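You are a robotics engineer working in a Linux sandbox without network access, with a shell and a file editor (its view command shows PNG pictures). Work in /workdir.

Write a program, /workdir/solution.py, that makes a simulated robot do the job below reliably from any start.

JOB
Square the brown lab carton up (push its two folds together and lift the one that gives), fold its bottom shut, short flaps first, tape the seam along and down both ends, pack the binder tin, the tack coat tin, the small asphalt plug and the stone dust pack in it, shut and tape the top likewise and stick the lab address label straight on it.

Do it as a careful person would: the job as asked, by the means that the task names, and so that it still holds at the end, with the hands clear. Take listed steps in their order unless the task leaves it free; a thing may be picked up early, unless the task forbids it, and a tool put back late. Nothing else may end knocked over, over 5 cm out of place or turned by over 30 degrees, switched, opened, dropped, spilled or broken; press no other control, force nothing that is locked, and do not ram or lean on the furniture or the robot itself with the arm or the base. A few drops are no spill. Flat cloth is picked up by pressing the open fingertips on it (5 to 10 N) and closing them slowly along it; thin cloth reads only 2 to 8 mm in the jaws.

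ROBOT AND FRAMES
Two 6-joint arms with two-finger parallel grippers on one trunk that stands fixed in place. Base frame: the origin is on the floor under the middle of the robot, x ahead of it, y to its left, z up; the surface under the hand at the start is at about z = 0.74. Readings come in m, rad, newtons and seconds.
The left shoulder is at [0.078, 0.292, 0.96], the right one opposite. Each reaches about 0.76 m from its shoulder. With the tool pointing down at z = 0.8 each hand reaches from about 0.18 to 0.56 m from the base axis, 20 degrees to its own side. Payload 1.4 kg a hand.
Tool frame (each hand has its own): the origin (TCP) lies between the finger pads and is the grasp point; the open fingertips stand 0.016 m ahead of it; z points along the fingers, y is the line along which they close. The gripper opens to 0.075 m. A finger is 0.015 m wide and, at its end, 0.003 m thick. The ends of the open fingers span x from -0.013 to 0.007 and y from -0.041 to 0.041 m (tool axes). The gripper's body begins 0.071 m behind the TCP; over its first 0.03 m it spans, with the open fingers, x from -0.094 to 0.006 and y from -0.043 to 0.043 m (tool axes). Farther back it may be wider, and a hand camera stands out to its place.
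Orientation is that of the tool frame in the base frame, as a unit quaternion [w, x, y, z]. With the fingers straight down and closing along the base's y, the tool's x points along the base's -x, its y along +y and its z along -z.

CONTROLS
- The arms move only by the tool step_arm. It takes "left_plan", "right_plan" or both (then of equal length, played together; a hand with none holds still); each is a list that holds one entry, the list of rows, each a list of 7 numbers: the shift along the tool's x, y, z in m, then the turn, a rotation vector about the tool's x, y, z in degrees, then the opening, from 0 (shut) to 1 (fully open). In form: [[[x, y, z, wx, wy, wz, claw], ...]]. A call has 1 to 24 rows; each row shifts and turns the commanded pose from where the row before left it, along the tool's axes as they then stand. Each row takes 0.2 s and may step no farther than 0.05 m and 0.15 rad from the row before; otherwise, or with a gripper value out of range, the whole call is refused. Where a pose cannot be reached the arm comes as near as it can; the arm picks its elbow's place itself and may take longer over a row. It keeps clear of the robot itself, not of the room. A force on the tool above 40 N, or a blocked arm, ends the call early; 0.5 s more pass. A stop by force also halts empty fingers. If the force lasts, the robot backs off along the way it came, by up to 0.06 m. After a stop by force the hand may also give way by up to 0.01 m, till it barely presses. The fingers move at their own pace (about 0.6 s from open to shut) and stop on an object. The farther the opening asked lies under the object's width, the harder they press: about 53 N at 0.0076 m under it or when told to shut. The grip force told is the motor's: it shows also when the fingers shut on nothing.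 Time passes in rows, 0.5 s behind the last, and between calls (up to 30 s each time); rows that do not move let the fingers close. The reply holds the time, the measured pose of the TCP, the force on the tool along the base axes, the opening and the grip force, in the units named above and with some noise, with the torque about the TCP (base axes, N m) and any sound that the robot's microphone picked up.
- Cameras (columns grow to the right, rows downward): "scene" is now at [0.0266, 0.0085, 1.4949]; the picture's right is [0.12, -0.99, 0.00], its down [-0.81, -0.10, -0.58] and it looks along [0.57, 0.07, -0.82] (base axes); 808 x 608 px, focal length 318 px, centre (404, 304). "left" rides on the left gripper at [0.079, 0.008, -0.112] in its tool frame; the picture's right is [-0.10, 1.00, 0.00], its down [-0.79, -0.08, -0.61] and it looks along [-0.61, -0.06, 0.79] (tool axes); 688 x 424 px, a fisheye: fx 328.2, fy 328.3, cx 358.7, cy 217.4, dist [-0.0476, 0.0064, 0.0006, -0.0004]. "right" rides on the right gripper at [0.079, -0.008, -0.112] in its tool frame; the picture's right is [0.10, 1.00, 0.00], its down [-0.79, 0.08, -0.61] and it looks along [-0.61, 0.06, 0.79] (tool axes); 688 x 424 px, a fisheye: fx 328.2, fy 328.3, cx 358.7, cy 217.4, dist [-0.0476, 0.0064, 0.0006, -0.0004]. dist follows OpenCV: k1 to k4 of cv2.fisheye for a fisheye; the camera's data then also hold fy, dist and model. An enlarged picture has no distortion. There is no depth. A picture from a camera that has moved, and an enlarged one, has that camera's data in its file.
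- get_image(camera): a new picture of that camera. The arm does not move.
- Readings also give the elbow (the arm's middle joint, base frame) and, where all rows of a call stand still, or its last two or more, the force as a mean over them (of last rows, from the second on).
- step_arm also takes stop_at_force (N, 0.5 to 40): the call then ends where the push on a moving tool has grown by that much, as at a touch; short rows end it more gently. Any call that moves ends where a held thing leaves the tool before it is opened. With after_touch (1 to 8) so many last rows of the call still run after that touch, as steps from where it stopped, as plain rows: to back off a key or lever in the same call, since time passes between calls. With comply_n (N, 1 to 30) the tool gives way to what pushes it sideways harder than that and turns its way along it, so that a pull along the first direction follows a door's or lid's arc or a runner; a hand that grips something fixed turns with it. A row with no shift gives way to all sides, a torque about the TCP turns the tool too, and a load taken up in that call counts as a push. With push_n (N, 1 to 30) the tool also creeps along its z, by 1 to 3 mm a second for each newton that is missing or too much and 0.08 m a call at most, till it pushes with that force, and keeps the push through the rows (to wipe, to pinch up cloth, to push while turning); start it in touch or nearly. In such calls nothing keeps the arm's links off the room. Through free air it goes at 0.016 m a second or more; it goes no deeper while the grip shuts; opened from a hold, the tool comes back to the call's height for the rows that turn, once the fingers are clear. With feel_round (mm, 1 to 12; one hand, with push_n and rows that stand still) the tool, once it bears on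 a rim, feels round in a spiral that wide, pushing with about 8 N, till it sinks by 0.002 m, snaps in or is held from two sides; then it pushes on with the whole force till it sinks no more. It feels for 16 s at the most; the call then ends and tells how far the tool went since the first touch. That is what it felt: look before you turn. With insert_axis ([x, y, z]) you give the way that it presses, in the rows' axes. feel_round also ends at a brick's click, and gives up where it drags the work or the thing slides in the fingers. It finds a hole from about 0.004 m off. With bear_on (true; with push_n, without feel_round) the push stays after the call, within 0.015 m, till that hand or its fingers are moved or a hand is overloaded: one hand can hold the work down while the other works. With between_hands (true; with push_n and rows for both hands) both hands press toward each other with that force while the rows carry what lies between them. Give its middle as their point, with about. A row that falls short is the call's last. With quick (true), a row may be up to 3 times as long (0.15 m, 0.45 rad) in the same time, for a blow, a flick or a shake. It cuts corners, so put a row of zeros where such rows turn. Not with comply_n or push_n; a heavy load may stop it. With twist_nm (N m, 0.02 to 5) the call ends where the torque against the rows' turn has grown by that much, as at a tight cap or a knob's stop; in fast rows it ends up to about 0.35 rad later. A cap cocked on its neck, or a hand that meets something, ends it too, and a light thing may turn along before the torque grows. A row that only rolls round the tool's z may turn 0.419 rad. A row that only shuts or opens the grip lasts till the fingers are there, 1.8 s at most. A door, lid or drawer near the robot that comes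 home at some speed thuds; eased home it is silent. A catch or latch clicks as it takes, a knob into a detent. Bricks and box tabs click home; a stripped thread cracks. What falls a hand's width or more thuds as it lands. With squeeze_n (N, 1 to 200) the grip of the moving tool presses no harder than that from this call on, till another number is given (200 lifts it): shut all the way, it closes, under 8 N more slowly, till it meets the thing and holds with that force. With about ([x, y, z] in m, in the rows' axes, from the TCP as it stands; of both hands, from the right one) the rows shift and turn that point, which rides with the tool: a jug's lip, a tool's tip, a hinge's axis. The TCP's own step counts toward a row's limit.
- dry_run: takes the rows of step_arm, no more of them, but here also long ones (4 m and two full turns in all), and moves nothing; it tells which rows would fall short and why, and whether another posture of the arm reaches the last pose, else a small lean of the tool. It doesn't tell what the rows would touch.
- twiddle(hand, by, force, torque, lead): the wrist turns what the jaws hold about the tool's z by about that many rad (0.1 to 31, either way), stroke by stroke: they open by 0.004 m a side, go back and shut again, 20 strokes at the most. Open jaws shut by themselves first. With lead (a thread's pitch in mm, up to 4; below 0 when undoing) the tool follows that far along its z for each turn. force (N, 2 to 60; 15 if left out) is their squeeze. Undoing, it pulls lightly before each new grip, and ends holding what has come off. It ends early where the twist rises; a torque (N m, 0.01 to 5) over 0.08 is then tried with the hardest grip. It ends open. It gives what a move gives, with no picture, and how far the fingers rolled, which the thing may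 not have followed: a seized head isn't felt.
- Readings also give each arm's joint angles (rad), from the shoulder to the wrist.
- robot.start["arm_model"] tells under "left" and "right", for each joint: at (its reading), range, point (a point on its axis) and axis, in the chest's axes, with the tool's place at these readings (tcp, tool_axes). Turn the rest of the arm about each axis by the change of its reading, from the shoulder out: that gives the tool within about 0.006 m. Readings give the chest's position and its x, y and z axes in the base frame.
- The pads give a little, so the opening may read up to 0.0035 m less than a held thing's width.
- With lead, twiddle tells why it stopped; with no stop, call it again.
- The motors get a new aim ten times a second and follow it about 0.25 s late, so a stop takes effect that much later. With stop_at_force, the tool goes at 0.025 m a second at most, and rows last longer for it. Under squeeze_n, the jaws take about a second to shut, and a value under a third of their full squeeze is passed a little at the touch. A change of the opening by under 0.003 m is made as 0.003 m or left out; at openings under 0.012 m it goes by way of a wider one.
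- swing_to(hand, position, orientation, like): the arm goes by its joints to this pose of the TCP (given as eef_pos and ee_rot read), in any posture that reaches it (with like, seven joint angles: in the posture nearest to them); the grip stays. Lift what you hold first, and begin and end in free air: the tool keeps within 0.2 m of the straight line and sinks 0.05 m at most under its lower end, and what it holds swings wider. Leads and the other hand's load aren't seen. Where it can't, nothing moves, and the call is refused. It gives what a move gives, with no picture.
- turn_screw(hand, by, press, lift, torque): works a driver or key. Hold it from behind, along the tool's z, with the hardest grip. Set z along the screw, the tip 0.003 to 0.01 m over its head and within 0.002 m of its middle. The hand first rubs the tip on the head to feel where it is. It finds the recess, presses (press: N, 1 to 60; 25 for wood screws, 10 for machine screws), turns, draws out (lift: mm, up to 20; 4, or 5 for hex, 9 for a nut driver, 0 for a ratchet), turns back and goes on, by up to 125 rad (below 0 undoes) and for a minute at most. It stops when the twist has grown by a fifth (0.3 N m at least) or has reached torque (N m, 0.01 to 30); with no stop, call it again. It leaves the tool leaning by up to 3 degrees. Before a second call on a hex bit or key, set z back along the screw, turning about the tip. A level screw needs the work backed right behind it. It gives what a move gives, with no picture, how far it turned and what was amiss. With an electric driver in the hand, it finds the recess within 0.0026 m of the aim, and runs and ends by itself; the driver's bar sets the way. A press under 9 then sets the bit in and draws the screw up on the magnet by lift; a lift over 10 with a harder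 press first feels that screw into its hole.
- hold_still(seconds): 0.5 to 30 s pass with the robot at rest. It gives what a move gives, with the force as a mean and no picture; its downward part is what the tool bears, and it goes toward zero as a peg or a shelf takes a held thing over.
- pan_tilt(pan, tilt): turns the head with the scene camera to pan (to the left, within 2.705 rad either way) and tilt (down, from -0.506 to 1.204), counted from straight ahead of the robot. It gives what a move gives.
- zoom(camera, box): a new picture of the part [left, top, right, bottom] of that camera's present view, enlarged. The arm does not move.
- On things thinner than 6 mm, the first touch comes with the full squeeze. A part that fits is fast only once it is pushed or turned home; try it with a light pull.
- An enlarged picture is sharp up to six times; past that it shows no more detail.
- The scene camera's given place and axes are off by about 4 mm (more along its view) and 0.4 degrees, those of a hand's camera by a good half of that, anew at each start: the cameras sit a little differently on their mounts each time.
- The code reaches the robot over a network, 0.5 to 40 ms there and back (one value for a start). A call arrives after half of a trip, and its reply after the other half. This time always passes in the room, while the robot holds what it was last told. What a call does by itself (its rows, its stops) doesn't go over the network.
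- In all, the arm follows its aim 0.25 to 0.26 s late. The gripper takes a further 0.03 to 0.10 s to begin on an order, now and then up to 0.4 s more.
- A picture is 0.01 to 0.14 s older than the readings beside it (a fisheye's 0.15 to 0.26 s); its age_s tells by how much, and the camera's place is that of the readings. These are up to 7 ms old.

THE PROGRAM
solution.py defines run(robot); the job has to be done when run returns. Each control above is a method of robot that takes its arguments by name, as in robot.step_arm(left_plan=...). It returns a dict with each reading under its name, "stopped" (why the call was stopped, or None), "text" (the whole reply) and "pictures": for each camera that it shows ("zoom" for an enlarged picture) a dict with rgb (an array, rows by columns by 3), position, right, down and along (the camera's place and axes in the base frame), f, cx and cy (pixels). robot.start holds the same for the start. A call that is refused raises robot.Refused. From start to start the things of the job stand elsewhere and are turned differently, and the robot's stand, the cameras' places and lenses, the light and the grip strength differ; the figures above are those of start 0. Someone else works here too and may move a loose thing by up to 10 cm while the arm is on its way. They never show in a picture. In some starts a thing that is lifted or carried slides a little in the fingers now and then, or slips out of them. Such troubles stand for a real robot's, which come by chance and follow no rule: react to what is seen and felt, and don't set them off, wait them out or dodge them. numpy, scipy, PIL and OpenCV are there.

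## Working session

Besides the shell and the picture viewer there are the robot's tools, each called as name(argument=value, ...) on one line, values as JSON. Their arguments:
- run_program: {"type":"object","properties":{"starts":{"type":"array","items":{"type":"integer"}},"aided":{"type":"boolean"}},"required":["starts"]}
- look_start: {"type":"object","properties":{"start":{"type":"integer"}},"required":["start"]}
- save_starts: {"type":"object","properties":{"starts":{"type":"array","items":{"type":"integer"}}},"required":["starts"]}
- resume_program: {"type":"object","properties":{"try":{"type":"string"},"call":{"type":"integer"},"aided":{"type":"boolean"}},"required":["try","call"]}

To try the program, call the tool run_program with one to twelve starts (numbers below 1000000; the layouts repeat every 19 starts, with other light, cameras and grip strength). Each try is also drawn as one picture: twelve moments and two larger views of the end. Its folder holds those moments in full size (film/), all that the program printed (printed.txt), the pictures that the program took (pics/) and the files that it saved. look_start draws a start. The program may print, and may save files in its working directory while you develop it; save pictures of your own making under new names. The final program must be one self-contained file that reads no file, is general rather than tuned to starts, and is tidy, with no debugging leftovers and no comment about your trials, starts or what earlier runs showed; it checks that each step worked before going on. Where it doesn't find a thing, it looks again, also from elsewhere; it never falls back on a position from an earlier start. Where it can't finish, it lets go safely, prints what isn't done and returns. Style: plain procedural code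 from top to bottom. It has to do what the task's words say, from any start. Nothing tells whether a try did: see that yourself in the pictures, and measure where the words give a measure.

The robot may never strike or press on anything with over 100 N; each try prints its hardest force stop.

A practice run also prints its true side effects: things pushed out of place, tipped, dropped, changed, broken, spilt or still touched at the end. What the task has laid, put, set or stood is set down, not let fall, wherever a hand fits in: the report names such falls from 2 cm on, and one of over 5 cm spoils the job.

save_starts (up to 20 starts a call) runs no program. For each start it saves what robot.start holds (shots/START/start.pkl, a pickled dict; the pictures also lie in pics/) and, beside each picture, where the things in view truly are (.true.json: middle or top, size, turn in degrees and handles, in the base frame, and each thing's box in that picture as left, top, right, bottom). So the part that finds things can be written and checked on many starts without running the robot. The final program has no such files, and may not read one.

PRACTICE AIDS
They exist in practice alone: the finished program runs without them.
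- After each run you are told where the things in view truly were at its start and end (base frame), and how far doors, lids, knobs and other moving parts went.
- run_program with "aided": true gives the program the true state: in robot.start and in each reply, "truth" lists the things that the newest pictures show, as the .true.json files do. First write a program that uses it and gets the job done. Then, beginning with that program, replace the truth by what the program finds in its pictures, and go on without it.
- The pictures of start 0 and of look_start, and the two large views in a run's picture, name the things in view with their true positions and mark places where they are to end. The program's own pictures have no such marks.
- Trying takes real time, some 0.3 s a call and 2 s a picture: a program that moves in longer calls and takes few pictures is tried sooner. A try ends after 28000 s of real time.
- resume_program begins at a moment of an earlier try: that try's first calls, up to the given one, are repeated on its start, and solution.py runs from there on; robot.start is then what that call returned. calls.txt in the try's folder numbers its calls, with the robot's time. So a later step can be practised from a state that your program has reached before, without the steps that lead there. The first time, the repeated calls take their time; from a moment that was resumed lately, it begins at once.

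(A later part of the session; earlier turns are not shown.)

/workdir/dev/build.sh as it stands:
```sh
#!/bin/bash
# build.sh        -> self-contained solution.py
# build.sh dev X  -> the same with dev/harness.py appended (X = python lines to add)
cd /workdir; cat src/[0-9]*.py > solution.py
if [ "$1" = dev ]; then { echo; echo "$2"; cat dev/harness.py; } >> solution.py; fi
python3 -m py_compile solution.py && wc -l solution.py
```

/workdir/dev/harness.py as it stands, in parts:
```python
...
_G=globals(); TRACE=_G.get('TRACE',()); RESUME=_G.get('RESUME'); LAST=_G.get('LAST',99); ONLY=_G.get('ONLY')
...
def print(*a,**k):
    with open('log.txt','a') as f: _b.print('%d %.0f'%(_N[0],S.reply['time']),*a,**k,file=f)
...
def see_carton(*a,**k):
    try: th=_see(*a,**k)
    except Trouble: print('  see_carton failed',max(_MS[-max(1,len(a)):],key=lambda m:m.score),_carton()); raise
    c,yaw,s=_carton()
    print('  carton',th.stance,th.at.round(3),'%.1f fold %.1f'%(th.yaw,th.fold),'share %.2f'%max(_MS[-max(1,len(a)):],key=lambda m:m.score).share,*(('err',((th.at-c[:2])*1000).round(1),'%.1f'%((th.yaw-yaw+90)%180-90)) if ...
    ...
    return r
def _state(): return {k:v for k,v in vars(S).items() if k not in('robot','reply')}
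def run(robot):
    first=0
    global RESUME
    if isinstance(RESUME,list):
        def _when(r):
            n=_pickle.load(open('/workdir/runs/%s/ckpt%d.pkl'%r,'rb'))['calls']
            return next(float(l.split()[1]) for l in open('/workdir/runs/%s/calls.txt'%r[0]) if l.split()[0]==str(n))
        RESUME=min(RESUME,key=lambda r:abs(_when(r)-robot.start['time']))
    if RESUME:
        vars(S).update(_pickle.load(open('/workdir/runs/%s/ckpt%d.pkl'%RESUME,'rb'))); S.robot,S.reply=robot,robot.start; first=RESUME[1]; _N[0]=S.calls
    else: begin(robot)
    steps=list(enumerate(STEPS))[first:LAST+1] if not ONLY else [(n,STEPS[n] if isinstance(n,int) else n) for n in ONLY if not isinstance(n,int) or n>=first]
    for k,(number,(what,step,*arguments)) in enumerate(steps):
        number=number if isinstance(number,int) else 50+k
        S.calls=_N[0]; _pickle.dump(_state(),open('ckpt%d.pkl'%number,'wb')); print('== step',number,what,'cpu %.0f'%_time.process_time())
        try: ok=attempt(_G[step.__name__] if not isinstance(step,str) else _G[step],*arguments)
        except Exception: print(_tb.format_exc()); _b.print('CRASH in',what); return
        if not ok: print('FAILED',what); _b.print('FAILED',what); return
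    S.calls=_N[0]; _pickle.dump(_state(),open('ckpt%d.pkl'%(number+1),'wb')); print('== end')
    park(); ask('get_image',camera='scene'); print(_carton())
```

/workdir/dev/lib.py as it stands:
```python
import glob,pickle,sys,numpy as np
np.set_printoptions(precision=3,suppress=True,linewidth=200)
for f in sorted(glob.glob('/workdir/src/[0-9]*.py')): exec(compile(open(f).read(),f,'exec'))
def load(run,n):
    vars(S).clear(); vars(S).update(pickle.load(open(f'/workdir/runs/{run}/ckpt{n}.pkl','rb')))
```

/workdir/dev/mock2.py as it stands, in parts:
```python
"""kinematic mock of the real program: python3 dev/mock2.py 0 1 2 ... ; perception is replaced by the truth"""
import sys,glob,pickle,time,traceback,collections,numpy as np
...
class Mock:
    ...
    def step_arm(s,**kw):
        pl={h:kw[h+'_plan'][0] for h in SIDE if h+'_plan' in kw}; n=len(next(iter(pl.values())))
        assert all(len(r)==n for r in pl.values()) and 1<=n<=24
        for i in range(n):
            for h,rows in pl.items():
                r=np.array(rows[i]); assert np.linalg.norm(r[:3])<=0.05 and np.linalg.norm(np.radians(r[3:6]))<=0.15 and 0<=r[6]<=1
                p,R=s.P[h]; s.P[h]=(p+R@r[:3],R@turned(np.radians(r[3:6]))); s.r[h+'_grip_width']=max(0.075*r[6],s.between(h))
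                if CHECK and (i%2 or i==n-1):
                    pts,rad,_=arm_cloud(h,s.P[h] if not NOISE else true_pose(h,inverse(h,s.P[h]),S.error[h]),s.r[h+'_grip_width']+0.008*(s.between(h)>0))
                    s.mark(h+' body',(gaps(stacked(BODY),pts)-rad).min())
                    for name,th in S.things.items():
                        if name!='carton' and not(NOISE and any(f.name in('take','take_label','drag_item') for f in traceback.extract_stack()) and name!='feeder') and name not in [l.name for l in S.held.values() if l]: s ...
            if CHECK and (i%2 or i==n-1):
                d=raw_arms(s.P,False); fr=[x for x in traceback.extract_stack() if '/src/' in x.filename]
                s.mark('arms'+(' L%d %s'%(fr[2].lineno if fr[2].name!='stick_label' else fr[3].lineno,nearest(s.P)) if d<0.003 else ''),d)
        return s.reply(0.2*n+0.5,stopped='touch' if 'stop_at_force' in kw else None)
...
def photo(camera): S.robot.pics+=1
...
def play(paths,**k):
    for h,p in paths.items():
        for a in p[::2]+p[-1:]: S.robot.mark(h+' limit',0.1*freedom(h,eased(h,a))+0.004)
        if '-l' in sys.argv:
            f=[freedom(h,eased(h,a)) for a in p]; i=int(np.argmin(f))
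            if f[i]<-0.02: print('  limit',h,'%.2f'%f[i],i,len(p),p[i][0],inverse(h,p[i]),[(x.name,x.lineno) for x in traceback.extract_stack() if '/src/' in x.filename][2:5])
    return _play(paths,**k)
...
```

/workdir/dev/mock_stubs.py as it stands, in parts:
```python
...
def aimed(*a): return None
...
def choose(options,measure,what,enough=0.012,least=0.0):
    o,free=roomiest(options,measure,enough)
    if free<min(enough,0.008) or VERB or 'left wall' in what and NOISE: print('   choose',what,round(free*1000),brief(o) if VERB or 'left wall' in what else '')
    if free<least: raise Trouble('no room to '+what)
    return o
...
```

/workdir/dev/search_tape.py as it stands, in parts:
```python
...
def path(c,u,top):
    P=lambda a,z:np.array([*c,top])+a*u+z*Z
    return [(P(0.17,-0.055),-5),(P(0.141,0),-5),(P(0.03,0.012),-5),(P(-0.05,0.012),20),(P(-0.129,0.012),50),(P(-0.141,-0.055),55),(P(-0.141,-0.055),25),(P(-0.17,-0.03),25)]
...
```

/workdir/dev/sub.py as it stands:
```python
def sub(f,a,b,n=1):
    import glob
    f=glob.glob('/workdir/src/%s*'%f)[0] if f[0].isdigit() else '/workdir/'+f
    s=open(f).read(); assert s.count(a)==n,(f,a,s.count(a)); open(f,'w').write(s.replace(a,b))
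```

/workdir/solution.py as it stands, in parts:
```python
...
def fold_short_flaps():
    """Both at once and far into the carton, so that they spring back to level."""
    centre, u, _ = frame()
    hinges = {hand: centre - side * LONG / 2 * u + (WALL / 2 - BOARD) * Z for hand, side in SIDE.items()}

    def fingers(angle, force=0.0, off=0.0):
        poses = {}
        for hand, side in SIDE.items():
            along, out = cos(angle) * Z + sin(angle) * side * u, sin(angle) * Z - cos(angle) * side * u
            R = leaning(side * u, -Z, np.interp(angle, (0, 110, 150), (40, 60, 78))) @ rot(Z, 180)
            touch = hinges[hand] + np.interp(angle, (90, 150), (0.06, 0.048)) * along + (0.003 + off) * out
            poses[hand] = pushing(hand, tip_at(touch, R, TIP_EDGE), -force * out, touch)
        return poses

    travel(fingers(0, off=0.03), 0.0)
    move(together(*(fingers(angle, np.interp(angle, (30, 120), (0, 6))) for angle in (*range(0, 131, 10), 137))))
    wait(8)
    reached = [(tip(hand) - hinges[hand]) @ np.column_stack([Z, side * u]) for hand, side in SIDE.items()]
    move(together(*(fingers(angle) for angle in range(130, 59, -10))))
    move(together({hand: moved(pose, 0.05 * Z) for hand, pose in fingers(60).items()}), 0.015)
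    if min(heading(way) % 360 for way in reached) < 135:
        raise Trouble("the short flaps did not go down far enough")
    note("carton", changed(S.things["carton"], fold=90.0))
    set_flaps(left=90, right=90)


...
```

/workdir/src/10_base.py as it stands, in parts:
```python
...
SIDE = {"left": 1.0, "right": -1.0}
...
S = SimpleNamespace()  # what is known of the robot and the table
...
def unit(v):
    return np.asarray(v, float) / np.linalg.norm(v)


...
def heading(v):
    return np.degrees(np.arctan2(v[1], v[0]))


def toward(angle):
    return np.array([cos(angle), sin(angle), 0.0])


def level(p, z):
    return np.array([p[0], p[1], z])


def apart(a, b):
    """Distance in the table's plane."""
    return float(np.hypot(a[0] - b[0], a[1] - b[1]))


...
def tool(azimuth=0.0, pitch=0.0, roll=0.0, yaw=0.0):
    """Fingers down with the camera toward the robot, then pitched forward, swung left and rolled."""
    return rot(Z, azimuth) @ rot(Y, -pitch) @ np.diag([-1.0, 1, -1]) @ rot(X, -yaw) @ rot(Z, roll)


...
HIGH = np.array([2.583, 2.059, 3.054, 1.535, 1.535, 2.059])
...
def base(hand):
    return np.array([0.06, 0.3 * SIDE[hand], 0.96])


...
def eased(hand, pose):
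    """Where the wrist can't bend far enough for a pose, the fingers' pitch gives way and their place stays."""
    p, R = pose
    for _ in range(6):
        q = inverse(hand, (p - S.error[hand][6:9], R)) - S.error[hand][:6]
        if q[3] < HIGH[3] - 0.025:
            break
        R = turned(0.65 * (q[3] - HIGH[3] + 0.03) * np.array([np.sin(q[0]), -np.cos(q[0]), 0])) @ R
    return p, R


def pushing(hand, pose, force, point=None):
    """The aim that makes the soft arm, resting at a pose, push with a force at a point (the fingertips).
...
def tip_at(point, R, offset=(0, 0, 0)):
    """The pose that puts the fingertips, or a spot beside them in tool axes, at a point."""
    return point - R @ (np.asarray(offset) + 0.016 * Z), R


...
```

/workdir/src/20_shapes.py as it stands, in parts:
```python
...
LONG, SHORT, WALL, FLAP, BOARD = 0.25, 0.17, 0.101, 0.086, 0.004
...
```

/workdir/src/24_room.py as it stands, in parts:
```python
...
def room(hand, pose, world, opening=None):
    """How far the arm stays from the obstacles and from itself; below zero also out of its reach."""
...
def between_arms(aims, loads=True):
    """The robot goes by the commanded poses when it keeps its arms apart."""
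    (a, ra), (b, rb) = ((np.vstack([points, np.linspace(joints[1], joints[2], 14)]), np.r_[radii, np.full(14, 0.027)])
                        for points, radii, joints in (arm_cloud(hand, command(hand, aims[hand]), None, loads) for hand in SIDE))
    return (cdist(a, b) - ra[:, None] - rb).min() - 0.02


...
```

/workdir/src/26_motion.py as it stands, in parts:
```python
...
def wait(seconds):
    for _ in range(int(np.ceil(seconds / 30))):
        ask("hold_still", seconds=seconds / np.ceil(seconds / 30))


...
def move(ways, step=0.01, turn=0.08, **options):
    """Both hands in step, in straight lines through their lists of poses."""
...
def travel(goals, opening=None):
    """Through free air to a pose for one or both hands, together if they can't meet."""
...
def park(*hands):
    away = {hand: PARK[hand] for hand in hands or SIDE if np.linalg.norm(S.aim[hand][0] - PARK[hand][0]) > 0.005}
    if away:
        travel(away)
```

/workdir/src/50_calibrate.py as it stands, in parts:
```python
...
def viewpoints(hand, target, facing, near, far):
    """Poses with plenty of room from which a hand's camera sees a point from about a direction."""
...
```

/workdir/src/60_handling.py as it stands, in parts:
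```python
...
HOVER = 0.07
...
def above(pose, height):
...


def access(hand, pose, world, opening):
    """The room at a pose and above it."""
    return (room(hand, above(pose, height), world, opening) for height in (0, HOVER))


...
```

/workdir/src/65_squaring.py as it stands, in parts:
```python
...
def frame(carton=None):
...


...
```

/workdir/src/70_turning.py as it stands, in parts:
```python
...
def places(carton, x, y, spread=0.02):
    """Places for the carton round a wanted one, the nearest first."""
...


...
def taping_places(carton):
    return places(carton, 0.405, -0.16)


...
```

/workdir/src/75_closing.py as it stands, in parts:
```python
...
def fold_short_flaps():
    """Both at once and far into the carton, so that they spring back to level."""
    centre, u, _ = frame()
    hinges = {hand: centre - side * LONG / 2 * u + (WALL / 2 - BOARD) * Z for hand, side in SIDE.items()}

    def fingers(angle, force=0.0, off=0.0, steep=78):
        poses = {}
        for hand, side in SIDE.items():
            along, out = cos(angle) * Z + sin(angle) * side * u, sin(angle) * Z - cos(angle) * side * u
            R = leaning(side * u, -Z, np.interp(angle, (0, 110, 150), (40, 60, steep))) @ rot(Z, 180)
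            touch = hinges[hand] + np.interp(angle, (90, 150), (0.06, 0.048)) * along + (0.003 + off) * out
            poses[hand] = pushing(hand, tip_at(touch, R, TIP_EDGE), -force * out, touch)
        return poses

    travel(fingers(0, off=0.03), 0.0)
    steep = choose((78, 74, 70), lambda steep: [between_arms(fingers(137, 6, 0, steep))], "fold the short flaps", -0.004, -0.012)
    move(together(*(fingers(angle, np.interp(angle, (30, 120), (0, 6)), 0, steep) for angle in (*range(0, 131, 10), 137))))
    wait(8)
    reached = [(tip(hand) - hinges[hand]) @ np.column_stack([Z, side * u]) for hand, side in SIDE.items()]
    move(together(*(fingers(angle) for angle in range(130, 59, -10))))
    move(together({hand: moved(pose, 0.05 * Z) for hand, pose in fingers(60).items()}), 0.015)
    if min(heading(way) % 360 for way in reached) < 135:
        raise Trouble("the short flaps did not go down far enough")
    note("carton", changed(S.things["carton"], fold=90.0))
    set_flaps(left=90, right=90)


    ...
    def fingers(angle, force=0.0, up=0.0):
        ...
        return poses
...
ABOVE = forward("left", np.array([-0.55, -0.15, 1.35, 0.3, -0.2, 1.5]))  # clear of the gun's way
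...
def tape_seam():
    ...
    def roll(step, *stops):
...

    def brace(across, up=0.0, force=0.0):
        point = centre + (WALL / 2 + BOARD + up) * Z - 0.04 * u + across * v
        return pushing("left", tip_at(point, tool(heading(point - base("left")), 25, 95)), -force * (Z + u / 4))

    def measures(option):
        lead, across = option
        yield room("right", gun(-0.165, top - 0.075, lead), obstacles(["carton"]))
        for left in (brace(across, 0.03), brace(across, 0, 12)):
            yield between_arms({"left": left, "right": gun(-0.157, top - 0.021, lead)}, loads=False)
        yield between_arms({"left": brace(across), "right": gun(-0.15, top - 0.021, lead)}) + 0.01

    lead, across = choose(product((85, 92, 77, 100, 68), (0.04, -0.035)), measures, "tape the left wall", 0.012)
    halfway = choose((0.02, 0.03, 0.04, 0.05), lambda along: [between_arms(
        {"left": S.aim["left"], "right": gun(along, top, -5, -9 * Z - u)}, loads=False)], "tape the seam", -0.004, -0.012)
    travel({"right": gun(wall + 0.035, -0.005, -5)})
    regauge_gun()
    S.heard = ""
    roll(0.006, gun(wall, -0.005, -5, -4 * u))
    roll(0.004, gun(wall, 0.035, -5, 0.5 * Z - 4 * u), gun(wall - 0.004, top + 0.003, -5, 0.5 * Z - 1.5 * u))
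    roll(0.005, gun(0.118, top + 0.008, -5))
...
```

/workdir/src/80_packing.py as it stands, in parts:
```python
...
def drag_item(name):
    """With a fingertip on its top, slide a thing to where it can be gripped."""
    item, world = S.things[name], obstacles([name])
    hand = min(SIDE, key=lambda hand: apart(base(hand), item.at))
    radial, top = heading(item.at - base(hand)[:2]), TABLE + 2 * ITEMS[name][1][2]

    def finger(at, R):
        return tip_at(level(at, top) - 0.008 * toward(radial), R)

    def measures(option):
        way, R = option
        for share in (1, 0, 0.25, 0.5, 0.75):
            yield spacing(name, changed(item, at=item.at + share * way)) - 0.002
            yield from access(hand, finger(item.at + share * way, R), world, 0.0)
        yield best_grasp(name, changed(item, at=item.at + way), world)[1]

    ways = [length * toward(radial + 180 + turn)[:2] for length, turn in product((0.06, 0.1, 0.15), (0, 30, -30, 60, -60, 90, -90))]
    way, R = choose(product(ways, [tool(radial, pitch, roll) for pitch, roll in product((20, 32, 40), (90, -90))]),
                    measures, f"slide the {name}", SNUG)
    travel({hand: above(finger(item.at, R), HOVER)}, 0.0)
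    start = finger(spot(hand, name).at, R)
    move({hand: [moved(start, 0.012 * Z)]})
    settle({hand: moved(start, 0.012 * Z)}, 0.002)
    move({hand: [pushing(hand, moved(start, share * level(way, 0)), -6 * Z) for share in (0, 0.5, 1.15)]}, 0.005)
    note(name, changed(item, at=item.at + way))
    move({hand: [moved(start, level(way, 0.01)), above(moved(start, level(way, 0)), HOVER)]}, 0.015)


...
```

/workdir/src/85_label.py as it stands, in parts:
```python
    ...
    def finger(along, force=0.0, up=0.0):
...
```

```bash
cd /workdir; cat > /tmp/p.py <<'EOF'
import sys,re; sys.path.insert(0,'dev')
from sub import sub
sub('70','return places(carton, 0.405, -0.16)','return places(carton, 0.405, -0.19 if carton.stance == "upright" else -0.16)')
sub('75','"tape the left wall", 0.012)','"tape the left wall", 0.012, -0.006)')
sub('80','''    def finger(at, R):
        return tip_at(level(at, top) - 0.008 * toward(radial), R)
''','''    def finger(at, R):
        return tip_at(level(at, top) - np.interp(apart(base(hand), item.at), (0.66, 0.7), (0.008, 0.018)) * toward(radial), R)
''')
sub('80','product((20, 32, 40), (90, -90))','product((20, 32, 42), (90, -90, 110, -110))')
p='dev/mock2.py'; s=open(p).read()
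s=s.replace("fr[2].lineno if fr[2].name!='stick_label' else fr[3].lineno","[x for x in fr if x.name in('tape_seam','lay_label','fold_short_flaps','fold_long_flap','carry_carton') or x is fr[2]][-1].lineno")
s=s.replace("    for h,p in paths.items():\n        for a in","    if '-a' in sys.argv and len(paths)==2 and any(x.name=='fold_short_flaps' for x in traceback.extract_stack()): print([round(1000*between_arms({h:p[min(k,len(p)-1)] for h,p in paths.items()})) for k in range(len(paths['left']))][-12:])\n    for h,p in paths.items():\n        for a in")
open(p,'w').write(s)
EOF
python3 /tmp/p.py;  (python3 dev/mock2.py -n2 0 6 5 > /tmp/m1.txt & python3 dev/mock2.py -a -n2 17 14 > /tmp/m2.txt; wait); cat /tmp/m1.txt /tmp/m2.txt | cut -c1-400
```

```text
   choose tape the left wall 15 [85 -0.035]
   choose put the binder tin down 0 
   choose put the binder tin down 0 
   choose put the binder tin down 0 
  File "/workdir/src/90_run.py", line 51, in run
    if not attempt(step, *arguments):
           ~~~~~~~^^^^^^^^^^^^^^^^^^
  File "<string>", line 43, in attempt
  File "/workdir/src/80_packing.py", line 120, in pack
    raise Trouble(f"the {name} can't be taken from above")
Trouble: the binder tin can't be taken from above

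== 0: t=639 calls=259 pics=64 cpu=16.1 
   choose tape the left wall 23 [92 0.04]
   choose tape the left wall 9 [85 0.04]
== 6: t=1090 calls=450 pics=98 cpu=22.3 fold_flaps/fold_short_flaps arms L20 plate-f -5; fold_flaps/fold_short_flaps arms L20 f-f -0; tape_seam/roll arms L19 plate-b1 -13
   choose tape the left wall 6 [92 -0.035]
   choose tape the left wall -3 [85 -0.035]
== 5: t=1065 calls=439 pics=96 cpu=23.9 bring_carton/carry_carton left feeder 2; tape_seam/roll right feeder 3; tape_seam/roll arms L19 plate-plate -10; tape_seam arms L89 fore-fore -3; tape_seam/roll arms L19 fore-fore -2
[522, 526, 528, 530, 531, 523, 480, 438, 398, 360, 324, 287]
[14, 12, 10, 12, 15, 19, 23, 24, 26, 27, 28, 30]
[-8, -4, 2, 1, 2, 3, 8, 13, 20, 27, 36, 45]
[45, 45, 46, 46]
   choose tape the left wall 23 [92 -0.035]
[532, 536, 539, 540, 538, 531, 486, 444, 403, 364, 328, 292]
[14, 12, 10, 13, 16, 20, 25, 26, 28, 29, 30, 33]
[-11, -6, -1, -2, 0, 1, 6, 11, 18, 25, 34, 42]
[43, 43, 43, 44]
   choose tape the left wall 3 [77 0.04]
   choose carry the carton 6 
== 17: t=1070 calls=435 pics=96 cpu=28.6 fold_flaps/fold_short_flaps arms L20 plate-plate -11; fold_flaps/fold_short_flaps arms L20 f-f -1; bring_carton/carry_carton left feeder 1; move_item/put_down left label 3; stick_label/lay_label arms L93 f-f 1
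[528, 531, 534, 535, 535, 512, 472, 433, 395, 359, 324, 288]
[23, 20, 18, 21, 23, 28, 33, 34, 35, 36, 37, 39]
[1, 4, 10, 9, 11, 12, 17, 22, 29, 36, 44, 53]
[53, 53, 53, 53]
   choose tape the left wall 15 [85 0.04]
   choose carry the carton 7 
[534, 538, 541, 541, 539, 536, 492, 449, 408, 369, 333, 297]
[25, 23, 21, 24, 27, 32, 37, 38, 40, 41, 42, 44]
[2, 5, 11, 10, 11, 13, 17, 22, 29, 36, 45, 53]
[53, 53, 53, 53]
   choose tape the left wall -2 [77 0.04]
   choose carry the carton 5 
== 14: t=1091 calls=451 pics=98 cpu=23.9 fold_flaps/fold_short_flaps arms L20 plate-plate 2; tape_seam arms L89 fore-fore -2; tape_seam/roll arms L19 fore-fore 0
```

```bash
cd /workdir; cat > /tmp/p.py <<'EOF'
import sys,re; sys.path.insert(0,'dev')
from sub import sub
sub('70','return places(carton, 0.405, -0.19 if carton.stance == "upright" else -0.16)','return places(carton, 0.405, -0.16)')
sub('75','''    steep = choose((78, 74, 70), lambda steep: [between_arms(fingers(137, 6, 0, steep))], "fold the short flaps", -0.004, -0.012)
''','')
sub('75','(0, 6)), 0, steep)','(0, 6)))')
sub('75','fingers(angle) for angle in range(130, 59, -10)','fingers(angle, steep=68) for angle in range(130, 59, -10)')
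sub('75','''    def brace(across, up=0.0, force=0.0):
        point = centre + (WALL / 2 + BOARD + up) * Z - 0.04 * u + across * v
        return pushing("left", tip_at(point, tool(heading(point - base("left")), 25, 95)), -force * (Z + u / 4))

    def measures(option):
        lead, across = option
''','''    def brace(style, up=0.0, force=0.0):
        point = centre + (WALL / 2 + BOARD + up) * Z - 0.04 * u + style[0] * v
        return pushing("left", tip_at(point, tool(heading(point - base("left")), style[1], 95)), -force * (Z + u / 4))

    def measures(option):
        lead, *style = option
''')
s=open('src/75_closing.py').read(); s=s.replace('brace(across','brace(style'); open('src/75_closing.py','w').write(s)
sub('75','lead, across = choose(product((85, 92, 77, 100, 68), (0.04, -0.035)), measures','lead, *style = choose(product((85, 92, 77, 100, 68), (0.04, -0.035, 0.06), (25, 15, 35)), measures')
sub('60','return (room(hand, above(pose, height), world, opening) for height in (0, HOVER))','''return (room(hand, stop, world, opening) for stop in (pose, eased(hand, above(pose, HOVER))))''')
sub('10','''        if q[3] < HIGH[3] - 0.025:''','''        if q[3] < HIGH[3] - 0.035:''')
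sub('10','(q[3] - HIGH[3] + 0.03)','(q[3] - HIGH[3] + 0.04)')
p='dev/mock2.py'; s=open(p).read()
s=s.replace(" or x is fr[2]]"," or x is fr[1]]")
open(p,'w').write(s)
EOF
python3 /tmp/p.py;  (python3 dev/mock2.py -n2 0 6 5 > /tmp/m1.txt & python3 dev/mock2.py -n2 17 14 1 > /tmp/m2.txt; wait); cat /tmp/m1.txt /tmp/m2.txt | cut -c1-400; python3 - <<'EOF'
import inspect,pickle,cv2
exec(open('/workdir/dev/lib.py').read())
for i,l in enumerate(inspect.getsource(tape_seam).split('\n'),1):
    if 'roll(' in l and i<48: print(i,l[:70])
r=pickle.load(open('/workdir/runs/083_start96/calib.pkl','rb'))[0]; cv2.imwrite('/tmp/poster.png',r.rgb[...,::-1])
EOF
```

```text
   choose tape the left wall 15 [85 -0.035 25]
   choose tape the left wall 7 [77 -0.035 15]
== 0: t=1166 calls=485 pics=103 cpu=33.0 take_item/take right limit 3
   choose tape the left wall 14 [85 0.06 35]
   choose tape the left wall 11 [77 0.06 35]
== 6: t=1085 calls=448 pics=98 cpu=23.3 tape_seam/roll arms L61 plate-b1 -13; tape_seam/roll arms L62 plate-b1 -6
   choose tape the left wall 6 [92 -0.035 15]
   choose tape the left wall 1 [77 -0.035 15]
== 5: t=1060 calls=436 pics=96 cpu=19.6 take_item/take right limit 2; take_item/lift right limit -3; bring_carton/carry_carton left feeder 2; tape_seam/roll arms L61 plate-plate -10; pack right limit 3; tape_seam arms L54 fore-fore 2
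   choose tape the left wall 12 [92 0.04 35]
   choose tape the left wall 11 [77 0.04 25]
   choose carry the carton 6 
== 17: t=1070 calls=435 pics=96 cpu=28.8 fold_flaps/fold_short_flaps arms L19 f-f -1; bring_carton/carry_carton left feeder 1; move_item/put_down left label 3; stick_label/lay_label arms L93 f-f 1
   choose tape the left wall 15 [85 0.04 25]
   choose carry the carton 7 
   choose tape the left wall 4 [77 0.04 25]
   choose carry the carton 5 
== 14: t=1090 calls=451 pics=98 cpu=25.0 
   choose tape the left wall 12 [85 0.04 35]
   choose put the stone dust pack down 6 
   choose tape the left wall 7 [77 0.06 35]
== 1: t=1111 calls=458 pics=101 cpu=23.5 bring_carton/carry_carton left feeder 2; fold_flaps/fold_short_flaps arms L19 f-f 1
18     def roll(step, *stops):
39     roll(0.006, gun(wall, -0.005, -5, -4 * u))
40     roll(0.004, gun(wall, 0.035, -5, 0.5 * Z - 4 * u), gun(wall - 0.00
41     roll(0.005, gun(0.118, top + 0.008, -5))
42     roll(0.005, gun(0.118, top, -5, -8 * Z))
43     roll(0.006, gun(halfway, top, -5, -9 * Z - u))
```

View /tmp/poster.png

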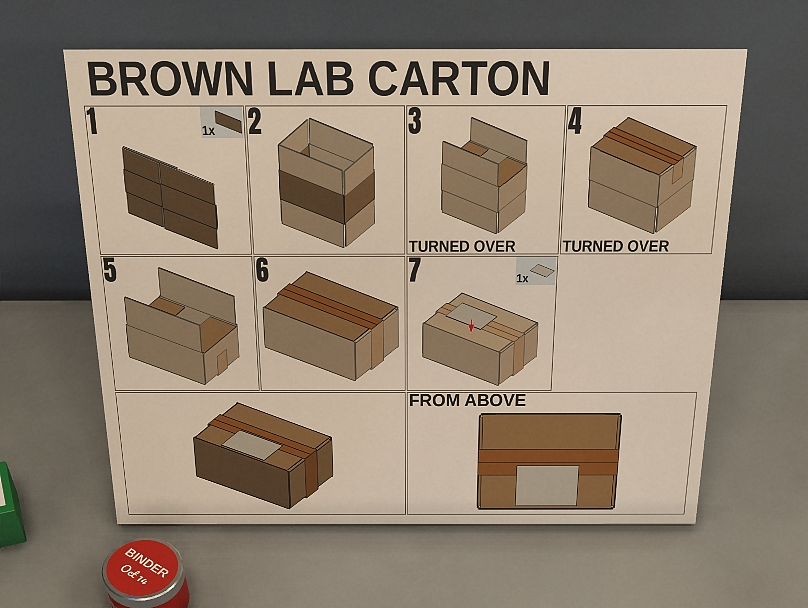

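```bash
cd /workdir; cat > /tmp/p.py <<'EOF'
import sys,re; sys.path.insert(0,'dev')
from sub import sub
sub('75','''    move({"left": [brace(style, 0.03)]})
    travel({"left": ABOVE})
''','''    move({"left": [brace(style, 0.03)]})
    park("left")
''')
p='dev/harness.py'; s=open(p).read()
s=s.replace("def _state():","""def _tails(tag):
    park(); see_carton(); centre,u,v=frame(); pics={}
    for hand,side in SIDE.items():
        target=centre-side*LONG/2*u+0.02*Z
        stop=next(viewpoints(hand,target,unit(-side*u+0.8*Z-0.3*v),0.2,0.3),None)
        if stop: travel({hand:stop}); wait(0.5); pics[hand]=aimed(photo(hand),target,0.12,300); cv2.imwrite('tail_%s_%s.png'%(tag,hand),pics[hand].rgb[...,::-1].astype(np.uint8))
    _pickle.dump((pics,S.things['carton']),open('tail_%s.pkl'%tag,'wb')); park()
def _state():""")
s=s.replace("        if not ok: print('FAILED',what)","""        if ok and what.startswith('tape') and _G.get('TAILS'):
            try: _tails(what.split()[-1])
            except Exception: print(_tb.format_exc())
        if not ok: print('FAILED',what)""")
open(p,'w').write(s)
EOF
python3 /tmp/p.py; sed -n 93,104p src/50_calibrate.py; python3 dev/mock2.py -n2 6 | cut -c1-300; dev/build.sh dev "TRACE=('fold_long_flap','pack'); TAILS=1"
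```

```text
def viewpoints(hand, target, facing, near, far):
    """Poses with plenty of room from which a hand's camera sees a point from about a direction."""
    lens, sight = np.array([0.079, 0.008 * SIDE[hand], -0.112]), unit([-0.45, -0.05 * SIDE[hand], 0.89])
    chance, world = np.random.default_rng(0), obstacles()
    for _ in range(1500):
        away = unit(facing + 0.6 * chance.normal(size=3))
        R = axes(unit(cross(away, chance.normal(size=3))), -away) @ axes(unit(cross(sight, Y)), sight).T
        pose = target + chance.uniform(near, far) * away - R @ lens, R
        if away @ facing > 0.6 and room(hand, pose, world) > 0.045:
            yield pose


   choose tape the left wall 14 [85 0.06 35]
   choose tape the left wall 11 [77 0.06 35]
== 6: t=1087 calls=448 pics=98 cpu=23.7 
2227 solution.py
```

run_program(starts=[100,104,114,120,125,110], aided=true)

```text
start 100: the program ran to its end; ended at 1112 s after 785 calls; force stops 0; side effects: none; picture: runs/084_start100/film.png
truly, at the start (base frame, m): brown lab carton middle [0.31, 0.085, 0.742], turned -90.0 degrees; binder tin middle [0.556, 0.331, 0.758], turned -143.0 degrees; brown lab carton inside top [0.265, 0.085, 0.828], turned -90.0 degrees; tack coat tin middle [0.539, -0.409, 0.758], turned -17.0 degrees; small asphalt plug middle [0.524, -0.067, 0.759], turned -109.0 degrees; stone dust pack middle [0.437, 0.457, 0.757], turned 95.0 degrees; lab address label middle [0.305, 0.33, 0.815], turned -90.0 degrees; red tape gun middle [0.316, -0.321, 0.769], turned 10.0 degrees; label feeder middle [0.331, 0.33, 0.777], turned -90.0 degrees; brown lab carton right wall middle [0.31, -0.125, 0.745], turned to 2.0 degrees (shut 90.0, open 0.0); brown lab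 carton right bottom flap middle [0.22, -0.125, 0.745], turned to -0.0 degrees (shut 90.0, open 0.0); brown lab carton right top flap middle [0.4, -0.125, 0.745], turned to -0.0 degrees (shut 90.0, open 0.0); brown lab carton back wall middle [0.31, -0.085, 0.752], turned to 178.0 degrees (shut 90.0, open 0.0); brown lab carton back bottom flap middle [0.216, -0.085, 0.752], turned to 0.0 degrees (shut 90.0, open 0.0); brown lab carton back top flap middle [0.404, -0.085, 0.752], turned to 0.0 degrees (shut 90.0, open 0.0)
truly, at the end (base frame, m): brown lab carton middle [0.49, -0.156, 0.792], turned -92.0 degrees; tack coat tin middle [0.442, -0.154, 0.797], turned 18.0 degrees; stone dust pack middle [0.356, -0.151, 0.762], turned 92.0 degrees; lab address label middle [0.305, 0.33, 0.815], turned -90.0 degrees; red tape gun middle [0.201, -0.609, 0.769], turned 27.0 degrees; label feeder middle [0.331, 0.33, 0.777], turned -90.0 degrees; brown lab carton right wall middle [0.399, -0.282, 0.792], turned to 88.2 degrees (shut 90.0, open 0.0); brown lab carton right top flap middle [0.399, -0.239, 0.84], turned to 88.8 degrees (shut 90.0, open 0.0); brown lab carton back top flap middle [0.35, -0.157, 0.869], turned to 52.8 degrees (shut 90.0, open 0.0)
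truly, parts that move: brown lab carton right wall turns from 90 (shut) to 0 (open) degrees: 2 at the start, 2 to 135 on the way, 88.2 at the end; brown lab carton right bottom flap turns from 90 (shut) to 0 (open) degrees: -0 at the start, -0 to 143.2 on the way, 89.7 at the end; brown lab carton right top flap turns from 90 (shut) to 0 (open) degrees: -0 at the start, -0 to 144 on the way, 88.8 at the end; brown lab carton back wall turns from 90 (shut) to 0 (open) degrees: 178 at the start, 45 to 178 on the way, 91.8 at the end; brown lab carton back bottom flap turns from 90 (shut) to 0 (open) degrees: 0 at the start, 0 to 90.3 on the way, 90 at the end; brown lab carton back top flap turns from 90 (shut) to 0 (open) degrees: 0 at the start, 0 to 90.3 on the way, 52.8 at the end; brown lab carton front top flap turns from 90 (shut) to 0 (open) degrees: 0 at the start, -2.4 to 90.4 on the way, 52.9 at the end; brown lab carton left top flap turns from 90 (shut) to 0 (open) degrees: 0 at the start, 0 to 155.2 on the way, 94 at the end
FAILED tape its top

start 104: the program ran to its end; ended at 816 s after 506 calls; force stops 0; side effects: none; picture: runs/084_start104/film.png
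truly, at the start (base frame, m): binder tin middle [0.692, 0.063, 0.758], turned -178.0 degrees; brown lab carton inside top [0.415, 0.135, 0.828], turned -90.0 degrees; tack coat tin middle [0.658, -0.103, 0.758], turned 163.0 degrees; small asphalt plug middle [0.718, -0.337, 0.759], turned -10.0 degrees; stone dust pack middle [0.635, 0.306, 0.757], turned -151.0 degrees; lab address label middle [0.455, 0.38, 0.815], turned -90.0 degrees; brown lab carton left bottom flap middle [0.37, 0.175, 0.749], turned to 0.0 degrees (shut 90.0, open 0.0); brown lab carton front bottom flap middle [0.366, 0.135, 0.742], turned to 0.0 degrees (shut 90.0, open 0.0); brown lab carton left wall middle [0.46, 0.175, 0.749], turned to 2.0 degrees (shut 90.0, open 0.0); label feeder middle [0.481, 0.38, 0.777], turned -90.0 degrees; brown lab carton left top flap middle [0.55, 0.175, 0.749], turned to 0.0 degrees (shut 90.0, open 0.0); brown lab carton front top flap middle [0.554, 0.135, 0.742], turned to 0.0 degrees (shut 90.0, open 0.0); brown lab carton back bottom flap middle [0.366, -0.035, 0.752], turned to 0.0 degrees (shut 90.0, open 0.0); brown lab carton back wall middle [0.46, -0.035, 0.752], turned to 178.0 degrees (shut 90.0, open 0.0); red tape gun middle [0.466, -0.271, 0.769], turned 10.0 degrees; brown lab carton right bottom flap middle [0.37, -0.075, 0.745], turned to -0.0 degrees (shut 90.0, open 0.0)
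truly, at the end (base frame, m): brown lab carton middle [0.481, -0.124, 0.792], turned -92.0 degrees; binder tin middle [0.365, 0.089, 0.758], turned 166.0 degrees; tack coat tin middle [0.658, -0.103, 0.758], turned 163.0 degrees; small asphalt plug middle [0.718, -0.337, 0.759], turned -10.0 degrees; stone dust pack middle [0.635, 0.306, 0.757], turned -151.0 degrees; lab address label middle [0.455, 0.38, 0.815], turned -90.0 degrees; red tape gun middle [0.381, -0.584, 0.769], turned 36.0 degrees; brown lab carton right top flap middle [0.391, -0.25, 0.882], turned to 0.0 degrees (shut 90.0, open 0.0); label feeder middle [0.481, 0.38, 0.777], turned -90.0 degrees; brown lab carton right wall middle [0.391, -0.25, 0.792], turned to 88.5 degrees (shut 90.0, open 0.0); brown lab carton back top flap middle [0.308, -0.123, 0.886], turned to 0.1 degrees (shut 90.0, open 0.0)
truly, parts that move: brown lab carton left bottom flap turns from 90 (shut) to 0 (open) degrees: 0 at the start, 0 to 156.1 on the way, 89.9 at the end; brown lab carton front bottom flap turns from 90 (shut) to 0 (open) degrees: 0 at the start, 0 to 90.4 on the way, 90.2 at the end; brown lab carton left wall turns from 90 (shut) to 0 (open) degrees: 2 at the start, 2 to 135 on the way, 88.5 at the end; brown lab carton left top flap turns from 90 (shut) to 0 (open) degrees: 0 at the start, 0 to 2.6 on the way, 1.4 at the end; brown lab carton front top flap turns from 90 (shut) to 0 (open) degrees: 0 at the start, -3.5 to 0.8 on the way, 0.5 at the end; brown lab carton back bottom flap turns from 90 (shut) to 0 (open) degrees: 0 at the start, 0 to 90.3 on the way, 90 at the end; brown lab carton back wall turns from 90 (shut) to 0 (open) degrees: 178 at the start, 45 to 178 on the way, 91.5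 at the end; brown lab carton right bottom flap turns from 90 (shut) to 0 (open) degrees: -0 at the start, -0 to 148.4 on the way, 89.9 at the end
FAILED pack the binder tin

start 114: the program ran to its end; ended at 1477 s after 955 calls; force stops 0; side effects: none; picture: runs/084_start114/film.png
truly, at the start (base frame, m): binder tin middle [0.656, -0.006, 0.758], turned -77.0 degrees; brown lab carton inside top [0.402, 0.124, 0.828], turned -85.0 degrees; tack coat tin middle [0.732, -0.351, 0.758], turned 88.0 degrees; stone dust pack middle [0.672, 0.183, 0.757], turned 155.0 degrees; lab address label middle [0.392, 0.354, 0.815], turned -53.0 degrees; brown lab carton back bottom flap middle [0.367, -0.05, 0.752], turned to 0.0 degrees (shut 90.0, open 0.0); brown lab carton left bottom flap middle [0.353, 0.16, 0.749], turned to 0.0 degrees (shut 90.0, open 0.0); brown lab carton front bottom flap middle [0.353, 0.12, 0.742], turned to 0.0 degrees (shut 90.0, open 0.0); brown lab carton back wall middle [0.46, -0.042, 0.752], turned to 178.0 degrees (shut 90.0, open 0.0); brown lab carton left wall middle [0.443, 0.167, 0.749], turned to 2.0 degrees (shut 90.0, open 0.0); label feeder middle [0.413, 0.369, 0.777], turned -53.0 degrees; brown lab carton left top flap middle [0.532, 0.175, 0.749], turned to 0.0 degrees (shut 90.0, open 0.0); brown lab carton back top flap middle [0.554, -0.034, 0.752], turned to 0.0 degrees (shut 90.0, open 0.0); brown lab carton front top flap middle [0.54, 0.135, 0.742], turned to 0.0 degrees (shut 90.0, open 0.0); red tape gun middle [0.498, -0.247, 0.769], turned 6.0 degrees
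truly, at the end (base frame, m): brown lab carton middle [0.492, -0.157, 0.792], turned -90.0 degrees; stone dust pack middle [0.356, -0.159, 0.76], turned -90.0 degrees; lab address label middle [0.392, 0.354, 0.815], turned -53.0 degrees; red tape gun middle [0.434, -0.611, 0.769], turned 66.0 degrees; label feeder middle [0.413, 0.369, 0.777], turned -53.0 degrees; brown lab carton right wall middle [0.404, -0.284, 0.792], turned to 89.9 degrees (shut 90.0, open 0.0); brown lab carton right top flap middle [0.404, -0.241, 0.838], turned to 91.2 degrees (shut 90.0, open 0.0); brown lab carton back top flap middle [0.361, -0.157, 0.843], turned to 90.3 degrees (shut 90.0, open 0.0)
truly, parts that move: brown lab carton back bottom flap turns from 90 (shut) to 0 (open) degrees: 0 at the start, 0 to 90.3 on the way, 90 at the end; brown lab carton left bottom flap turns from 90 (shut) to 0 (open) degrees: 0 at the start, 0 to 153 on the way, 89.7 at the end; brown lab carton front bottom flap turns from 90 (shut) to 0 (open) degrees: 0 at the start, 0 to 90.3 on the way, 90 at the end; brown lab carton back wall turns from 90 (shut) to 0 (open) degrees: 178 at the start, 45 to 178 on the way, 90.1 at the end; brown lab carton left wall turns from 90 (shut) to 0 (open) degrees: 2 at the start, 2 to 135 on the way, 89.9 at the end; brown lab carton left top flap turns from 90 (shut) to 0 (open) degrees: 0 at the start, 0 to 157.7 on the way, 95.3 at the end; brown lab carton back top flap turns from 90 (shut) to 0 (open) degrees: 0 at the start, 0 to 90.6 on the way, 90.3 at the end; brown lab carton front top flap turns from 90 (shut) to 0 (open) degrees: 0 at the start, -2.4 to 90.6 on the way, 90.3 at the end
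FAILED tape its top

start 120: the program ran to its end; ended at 793 s after 433 calls; force stops 0; side effects: none; picture: runs/084_start120/film.png
truly, at the start (base frame, m): brown lab carton middle [0.468, 0.139, 0.742], turned -63.0 degrees; binder tin middle [0.634, 0.363, 0.758], turned -71.0 degrees; brown lab carton inside top [0.428, 0.118, 0.828], turned -63.0 degrees; tack coat tin middle [0.758, -0.34, 0.758], turned -39.0 degrees; small asphalt plug middle [0.664, 0.184, 0.759], turned 172.0 degrees; stone dust pack middle [0.536, 0.384, 0.757], turned -13.0 degrees; lab address label middle [0.39, 0.436, 0.815], turned -88.0 degrees; brown lab carton left bottom flap middle [0.369, 0.133, 0.749], turned to 0.0 degrees (shut 90.0, open 0.0); brown lab carton front bottom flap middle [0.384, 0.096, 0.742], turned to 0.0 degrees (shut 90.0, open 0.0); brown lab carton back bottom flap middle [0.462, -0.055, 0.752], turned to 0.0 degrees (shut 90.0, open 0.0); brown lab carton left wall middle [0.449, 0.174, 0.749], turned to 2.0 degrees (shut 90.0, open 0.0); label feeder middle [0.416, 0.437, 0.777], turned -88.0 degrees; brown lab carton left top flap middle [0.529, 0.216, 0.749], turned to 0.0 degrees (shut 90.0, open 0.0); brown lab carton back wall middle [0.546, -0.012, 0.752], turned to 178.0 degrees (shut 90.0, open 0.0); brown lab carton front top flap middle [0.551, 0.182, 0.742], turned to 0.0 degrees (shut 90.0, open 0.0); red tape gun middle [0.498, -0.233, 0.769], turned 9.0 degrees
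truly, at the end (base frame, m): brown lab carton middle [0.327, -0.173, 0.876], turned -88.0 degrees; binder tin middle [0.634, 0.363, 0.758], turned -71.0 degrees; brown lab carton inside top [0.414, -0.17, 0.921], turned -88.0 degrees; tack coat tin middle [0.758, -0.34, 0.758], turned -39.0 degrees; small asphalt plug middle [0.664, 0.184, 0.759], turned 172.0 degrees; stone dust pack middle [0.536, 0.384, 0.757], turned -13.0 degrees; lab address label middle [0.39, 0.436, 0.815], turned -88.0 degrees; red tape gun middle [0.371, -0.547, 0.769], turned 69.0 degrees; brown lab carton right wall middle [0.418, -0.299, 0.876], turned to 88.7 degrees (shut 90.0, open 0.0); label feeder middle [0.416, 0.437, 0.777], turned -88.0 degrees; brown lab carton right bottom flap middle [0.417, -0.256, 0.923], turned to 90.6 degrees (shut 90.0, open 0.0); brown lab carton right top flap middle [0.418, -0.299, 0.787], turned to 0.0 degrees (shut 90.0, open 0.0); brown lab carton front bottom flap middle [0.37, -0.172, 0.927], turned to 90.3 degrees (shut 90.0, open 0.0); brown lab carton back bottom flap middle [0.458, -0.173, 0.927], turned to 90.1 degrees (shut 90.0, open 0.0)
truly, parts that move: brown lab carton left bottom flap turns from 90 (shut) to 0 (open) degrees: 0 at the start, 0 to 151.5 on the way, 91.5 at the end; brown lab carton front bottom flap turns from 90 (shut) to 0 (open) degrees: 0 at the start, 0 to 90.3 on the way, 90.3 at the end; brown lab carton back bottom flap turns from 90 (shut) to 0 (open) degrees: 0 at the start, 0 to 90.3 on the way, 90.1 at the end; brown lab carton left wall turns from 90 (shut) to 0 (open) degrees: 2 at the start, 2 to 130.5 on the way, 88.7 at the end; brown lab carton left top flap turns from 90 (shut) to 0 (open) degrees: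 0 at the start, 0 to 2.5 on the way, 1 at the end; brown lab carton back wall turns from 90 (shut) to 0 (open) degrees: 178 at the start, 49.5 to 178 on the way, 91.3 at the end; brown lab carton front top flap turns from 90 (shut) to 0 (open) degrees: 0 at the start, -3 to 1.4 on the way, 0.8 at the end; brown lab carton back top flap turns from 90 (shut) to 0 (open) degrees: 0 at the start, 0 to 4.3 on the way, 0.8 at the end
FAILED tape its bottom

start 125: the program ran to its end; ended at 1255 s after 752 calls; force stops 0; side effects: none; picture: runs/084_start125/film.png
truly, at the start (base frame, m): binder tin middle [0.319, 0.402, 0.758], turned 87.0 degrees; brown lab carton inside top [0.379, 0.201, 0.828], turned -111.0 degrees; tack coat tin middle [0.723, -0.347, 0.758], turned -122.0 degrees; small asphalt plug middle [0.7, -0.252, 0.759], turned 38.0 degrees; stone dust pack middle [0.633, 0.569, 0.757], turned 8.0 degrees; lab address label middle [0.429, 0.453, 0.815], turned -57.0 degrees; brown lab carton right bottom flap middle [0.262, 0.02, 0.745], turned to -0.0 degrees (shut 90.0, open 0.0); brown lab carton back bottom flap middle [0.273, 0.059, 0.752], turned to 0.0 degrees (shut 90.0, open 0.0); brown lab carton back wall middle [0.361, 0.026, 0.752], turned to 178.0 degrees (shut 90.0, open 0.0); brown lab carton back top flap middle [0.448, -0.007, 0.752], turned to 0.0 degrees (shut 90.0, open 0.0); brown lab carton front bottom flap middle [0.333, 0.218, 0.742], turned to 0.0 degrees (shut 90.0, open 0.0); red tape gun middle [0.407, -0.206, 0.769], turned 10.0 degrees; brown lab carton left bottom flap middle [0.351, 0.254, 0.749], turned to 0.0 degrees (shut 90.0, open 0.0); brown lab carton left wall middle [0.435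, 0.223, 0.749], turned to 2.0 degrees (shut 90.0, open 0.0); label feeder middle [0.451, 0.467, 0.777], turned -57.0 degrees; brown lab carton front top flap middle [0.509, 0.152, 0.742], turned to 0.0 degrees (shut 90.0, open 0.0)
truly, at the end (base frame, m): brown lab carton middle [0.481, -0.155, 0.792], turned -92.0 degrees; binder tin middle [0.426, -0.157, 0.762], turned -25.0 degrees; tack coat tin middle [0.723, -0.347, 0.758], turned -122.0 degrees; small asphalt plug middle [0.7, -0.252, 0.759], turned 38.0 degrees; stone dust pack middle [0.377, 0.132, 0.757], turned -51.0 degrees; lab address label middle [0.429, 0.453, 0.815], turned -57.0 degrees; red tape gun middle [0.365, -0.519, 0.769], turned 65.0 degrees; brown lab carton right top flap middle [0.391, -0.282, 0.882], turned to 0.0 degrees (shut 90.0, open 0.0); label feeder middle [0.451, 0.467, 0.777], turned -57.0 degrees; brown lab carton right wall middle [0.391, -0.282, 0.792], turned to 88.4 degrees (shut 90.0, open 0.0); brown lab carton back top flap middle [0.308, -0.155, 0.886], turned to 0.2 degrees (shut 90.0, open 0.0)
truly, parts that move: brown lab carton right bottom flap turns from 90 (shut) to 0 (open) degrees: -0 at the start, -0 to 145.6 on the way, 89.9 at the end; brown lab carton back bottom flap turns from 90 (shut) to 0 (open) degrees: 0 at the start, 0 to 90.3 on the way, 90 at the end; brown lab carton back wall turns from 90 (shut) to 0 (open) degrees: 178 at the start, 45 to 178 on the way, 91.6 at the end; brown lab carton back top flap turns from 90 (shut) to 0 (open) degrees: 0 at the start, -2 to 2.2 on the way, 0.2 at the end; brown lab carton front bottom flap turns from 90 (shut) to 0 (open) degrees: 0 at the start, 0 to 90.3 on the way, 90.1 at the end; brown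 lab carton left bottom flap turns from 90 (shut) to 0 (open) degrees: 0 at the start, 0 to 150.6 on the way, 89.9 at the end; brown lab carton left wall turns from 90 (shut) to 0 (open) degrees: 2 at the start, 2 to 135 on the way, 88.4 at the end; brown lab carton front top flap turns from 90 (shut) to 0 (open) degrees: 0 at the start, -3.5 to 1.3 on the way, 0.7 at the end
FAILED pack the stone dust pack

start 110: the program ran to its end; ended at 399 s after 243 calls; force stops 0; side effects: none; picture: runs/084_start110/film.png
truly, at the start (base frame, m): brown lab carton middle [0.371, 0.133, 0.742], turned -97.0 degrees; binder tin middle [0.568, 0.136, 0.758], turned -117.0 degrees; brown lab carton inside top [0.327, 0.138, 0.828], turned -97.0 degrees; tack coat tin middle [0.683, -0.219, 0.758], turned -133.0 degrees; small asphalt plug middle [0.639, -0.422, 0.759], turned 140.0 degrees; stone dust pack middle [0.604, 0.483, 0.757], turned 136.0 degrees; lab address label middle [0.438, 0.444, 0.815], turned -106.0 degrees; brown lab carton back bottom flap middle [0.258, -0.025, 0.752], turned to 0.0 degrees (shut 90.0, open 0.0); brown lab carton back wall middle [0.351, -0.036, 0.752], turned to 178.0 degrees (shut 90.0, open 0.0); brown lab carton back top flap middle [0.444, -0.047, 0.752], turned to 0.0 degrees (shut 90.0, open 0.0); brown lab carton front bottom flap middle [0.278, 0.144, 0.742], turned to 0.0 degrees (shut 90.0, open 0.0); red tape gun middle [0.37, -0.275, 0.769], turned 10.0 degrees; brown lab carton left bottom flap middle [0.286, 0.183, 0.749], turned to 0.0 degrees (shut 90.0, open 0.0); brown lab carton left wall middle [0.376, 0.173, 0.749], turned to 2.0 degrees (shut 90.0, open 0.0); label feeder middle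 [0.463, 0.437, 0.777], turned -106.0 degrees; brown lab carton front top flap middle [0.464, 0.122, 0.742], turned to 0.0 degrees (shut 90.0, open 0.0)
truly, at the end (base frame, m): brown lab carton middle [0.318, -0.158, 0.876], turned -90.0 degrees; binder tin middle [0.568, 0.136, 0.758], turned -117.0 degrees; tack coat tin middle [0.683, -0.219, 0.758], turned -133.0 degrees; small asphalt plug middle [0.639, -0.422, 0.759], turned 140.0 degrees; stone dust pack middle [0.604, 0.483, 0.757], turned 136.0 degrees; lab address label middle [0.438, 0.444, 0.815], turned -106.0 degrees; red tape gun middle [0.312, -0.584, 0.769], turned 29.0 degrees; brown lab carton right wall middle [0.406, -0.285, 0.876], turned to 90.1 degrees (shut 90.0, open 0.0); brown lab carton right bottom flap middle [0.405, -0.242, 0.924], turned to 88.3 degrees (shut 90.0, open 0.0); label feeder middle [0.463, 0.437, 0.777], turned -106.0 degrees; brown lab carton front bottom flap middle [0.352, -0.158, 0.954], turned to 51.3 degrees (shut 90.0, open 0.0); brown lab carton right top flap middle [0.405, -0.285, 0.787], turned to 0.0 degrees (shut 90.0, open 0.0); brown lab carton back bottom flap middle [0.458, -0.158, 0.953], turned to 52.9 degrees (shut 90.0, open 0.0)
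truly, parts that move: brown lab carton back bottom flap turns from 90 (shut) to 0 (open) degrees: 0 at the start, 0 to 90.3 on the way, 52.9 at the end; brown lab carton back wall turns from 90 (shut) to 0 (open) degrees: 178 at the start, 45 to 178 on the way, 89.9 at the end; brown lab carton back top flap turns from 90 (shut) to 0 (open) degrees: 0 at the start, 0 to 4 on the way, 0.7 at the end; brown lab carton front bottom flap turns from 90 (shut) to 0 (open) degrees: 0 at the start, 0 to 90.3 on the way, 51.3 at the end; brown lab carton left bottom flap turns from 90 (shut) to 0 (open) degrees: 0 at the start, 0 to 150.8 on the way, 90.9 at the end; brown lab carton left wall turns from 90 (shut) to 0 (open) degrees: 2 at the start, 2 to 135 on the way, 90.1 at the end; brown lab carton front top flap turns from 90 (shut) to 0 (open) degrees: 0 at the start, -0.2 to 0.7 on the way, 0.6 at the end; brown lab carton left top flap turns from 90 (shut) to 0 (open) degrees: 0 at the start, 0 to 2.4 on the way, 1.1 at the end
FAILED tape its bottom
```

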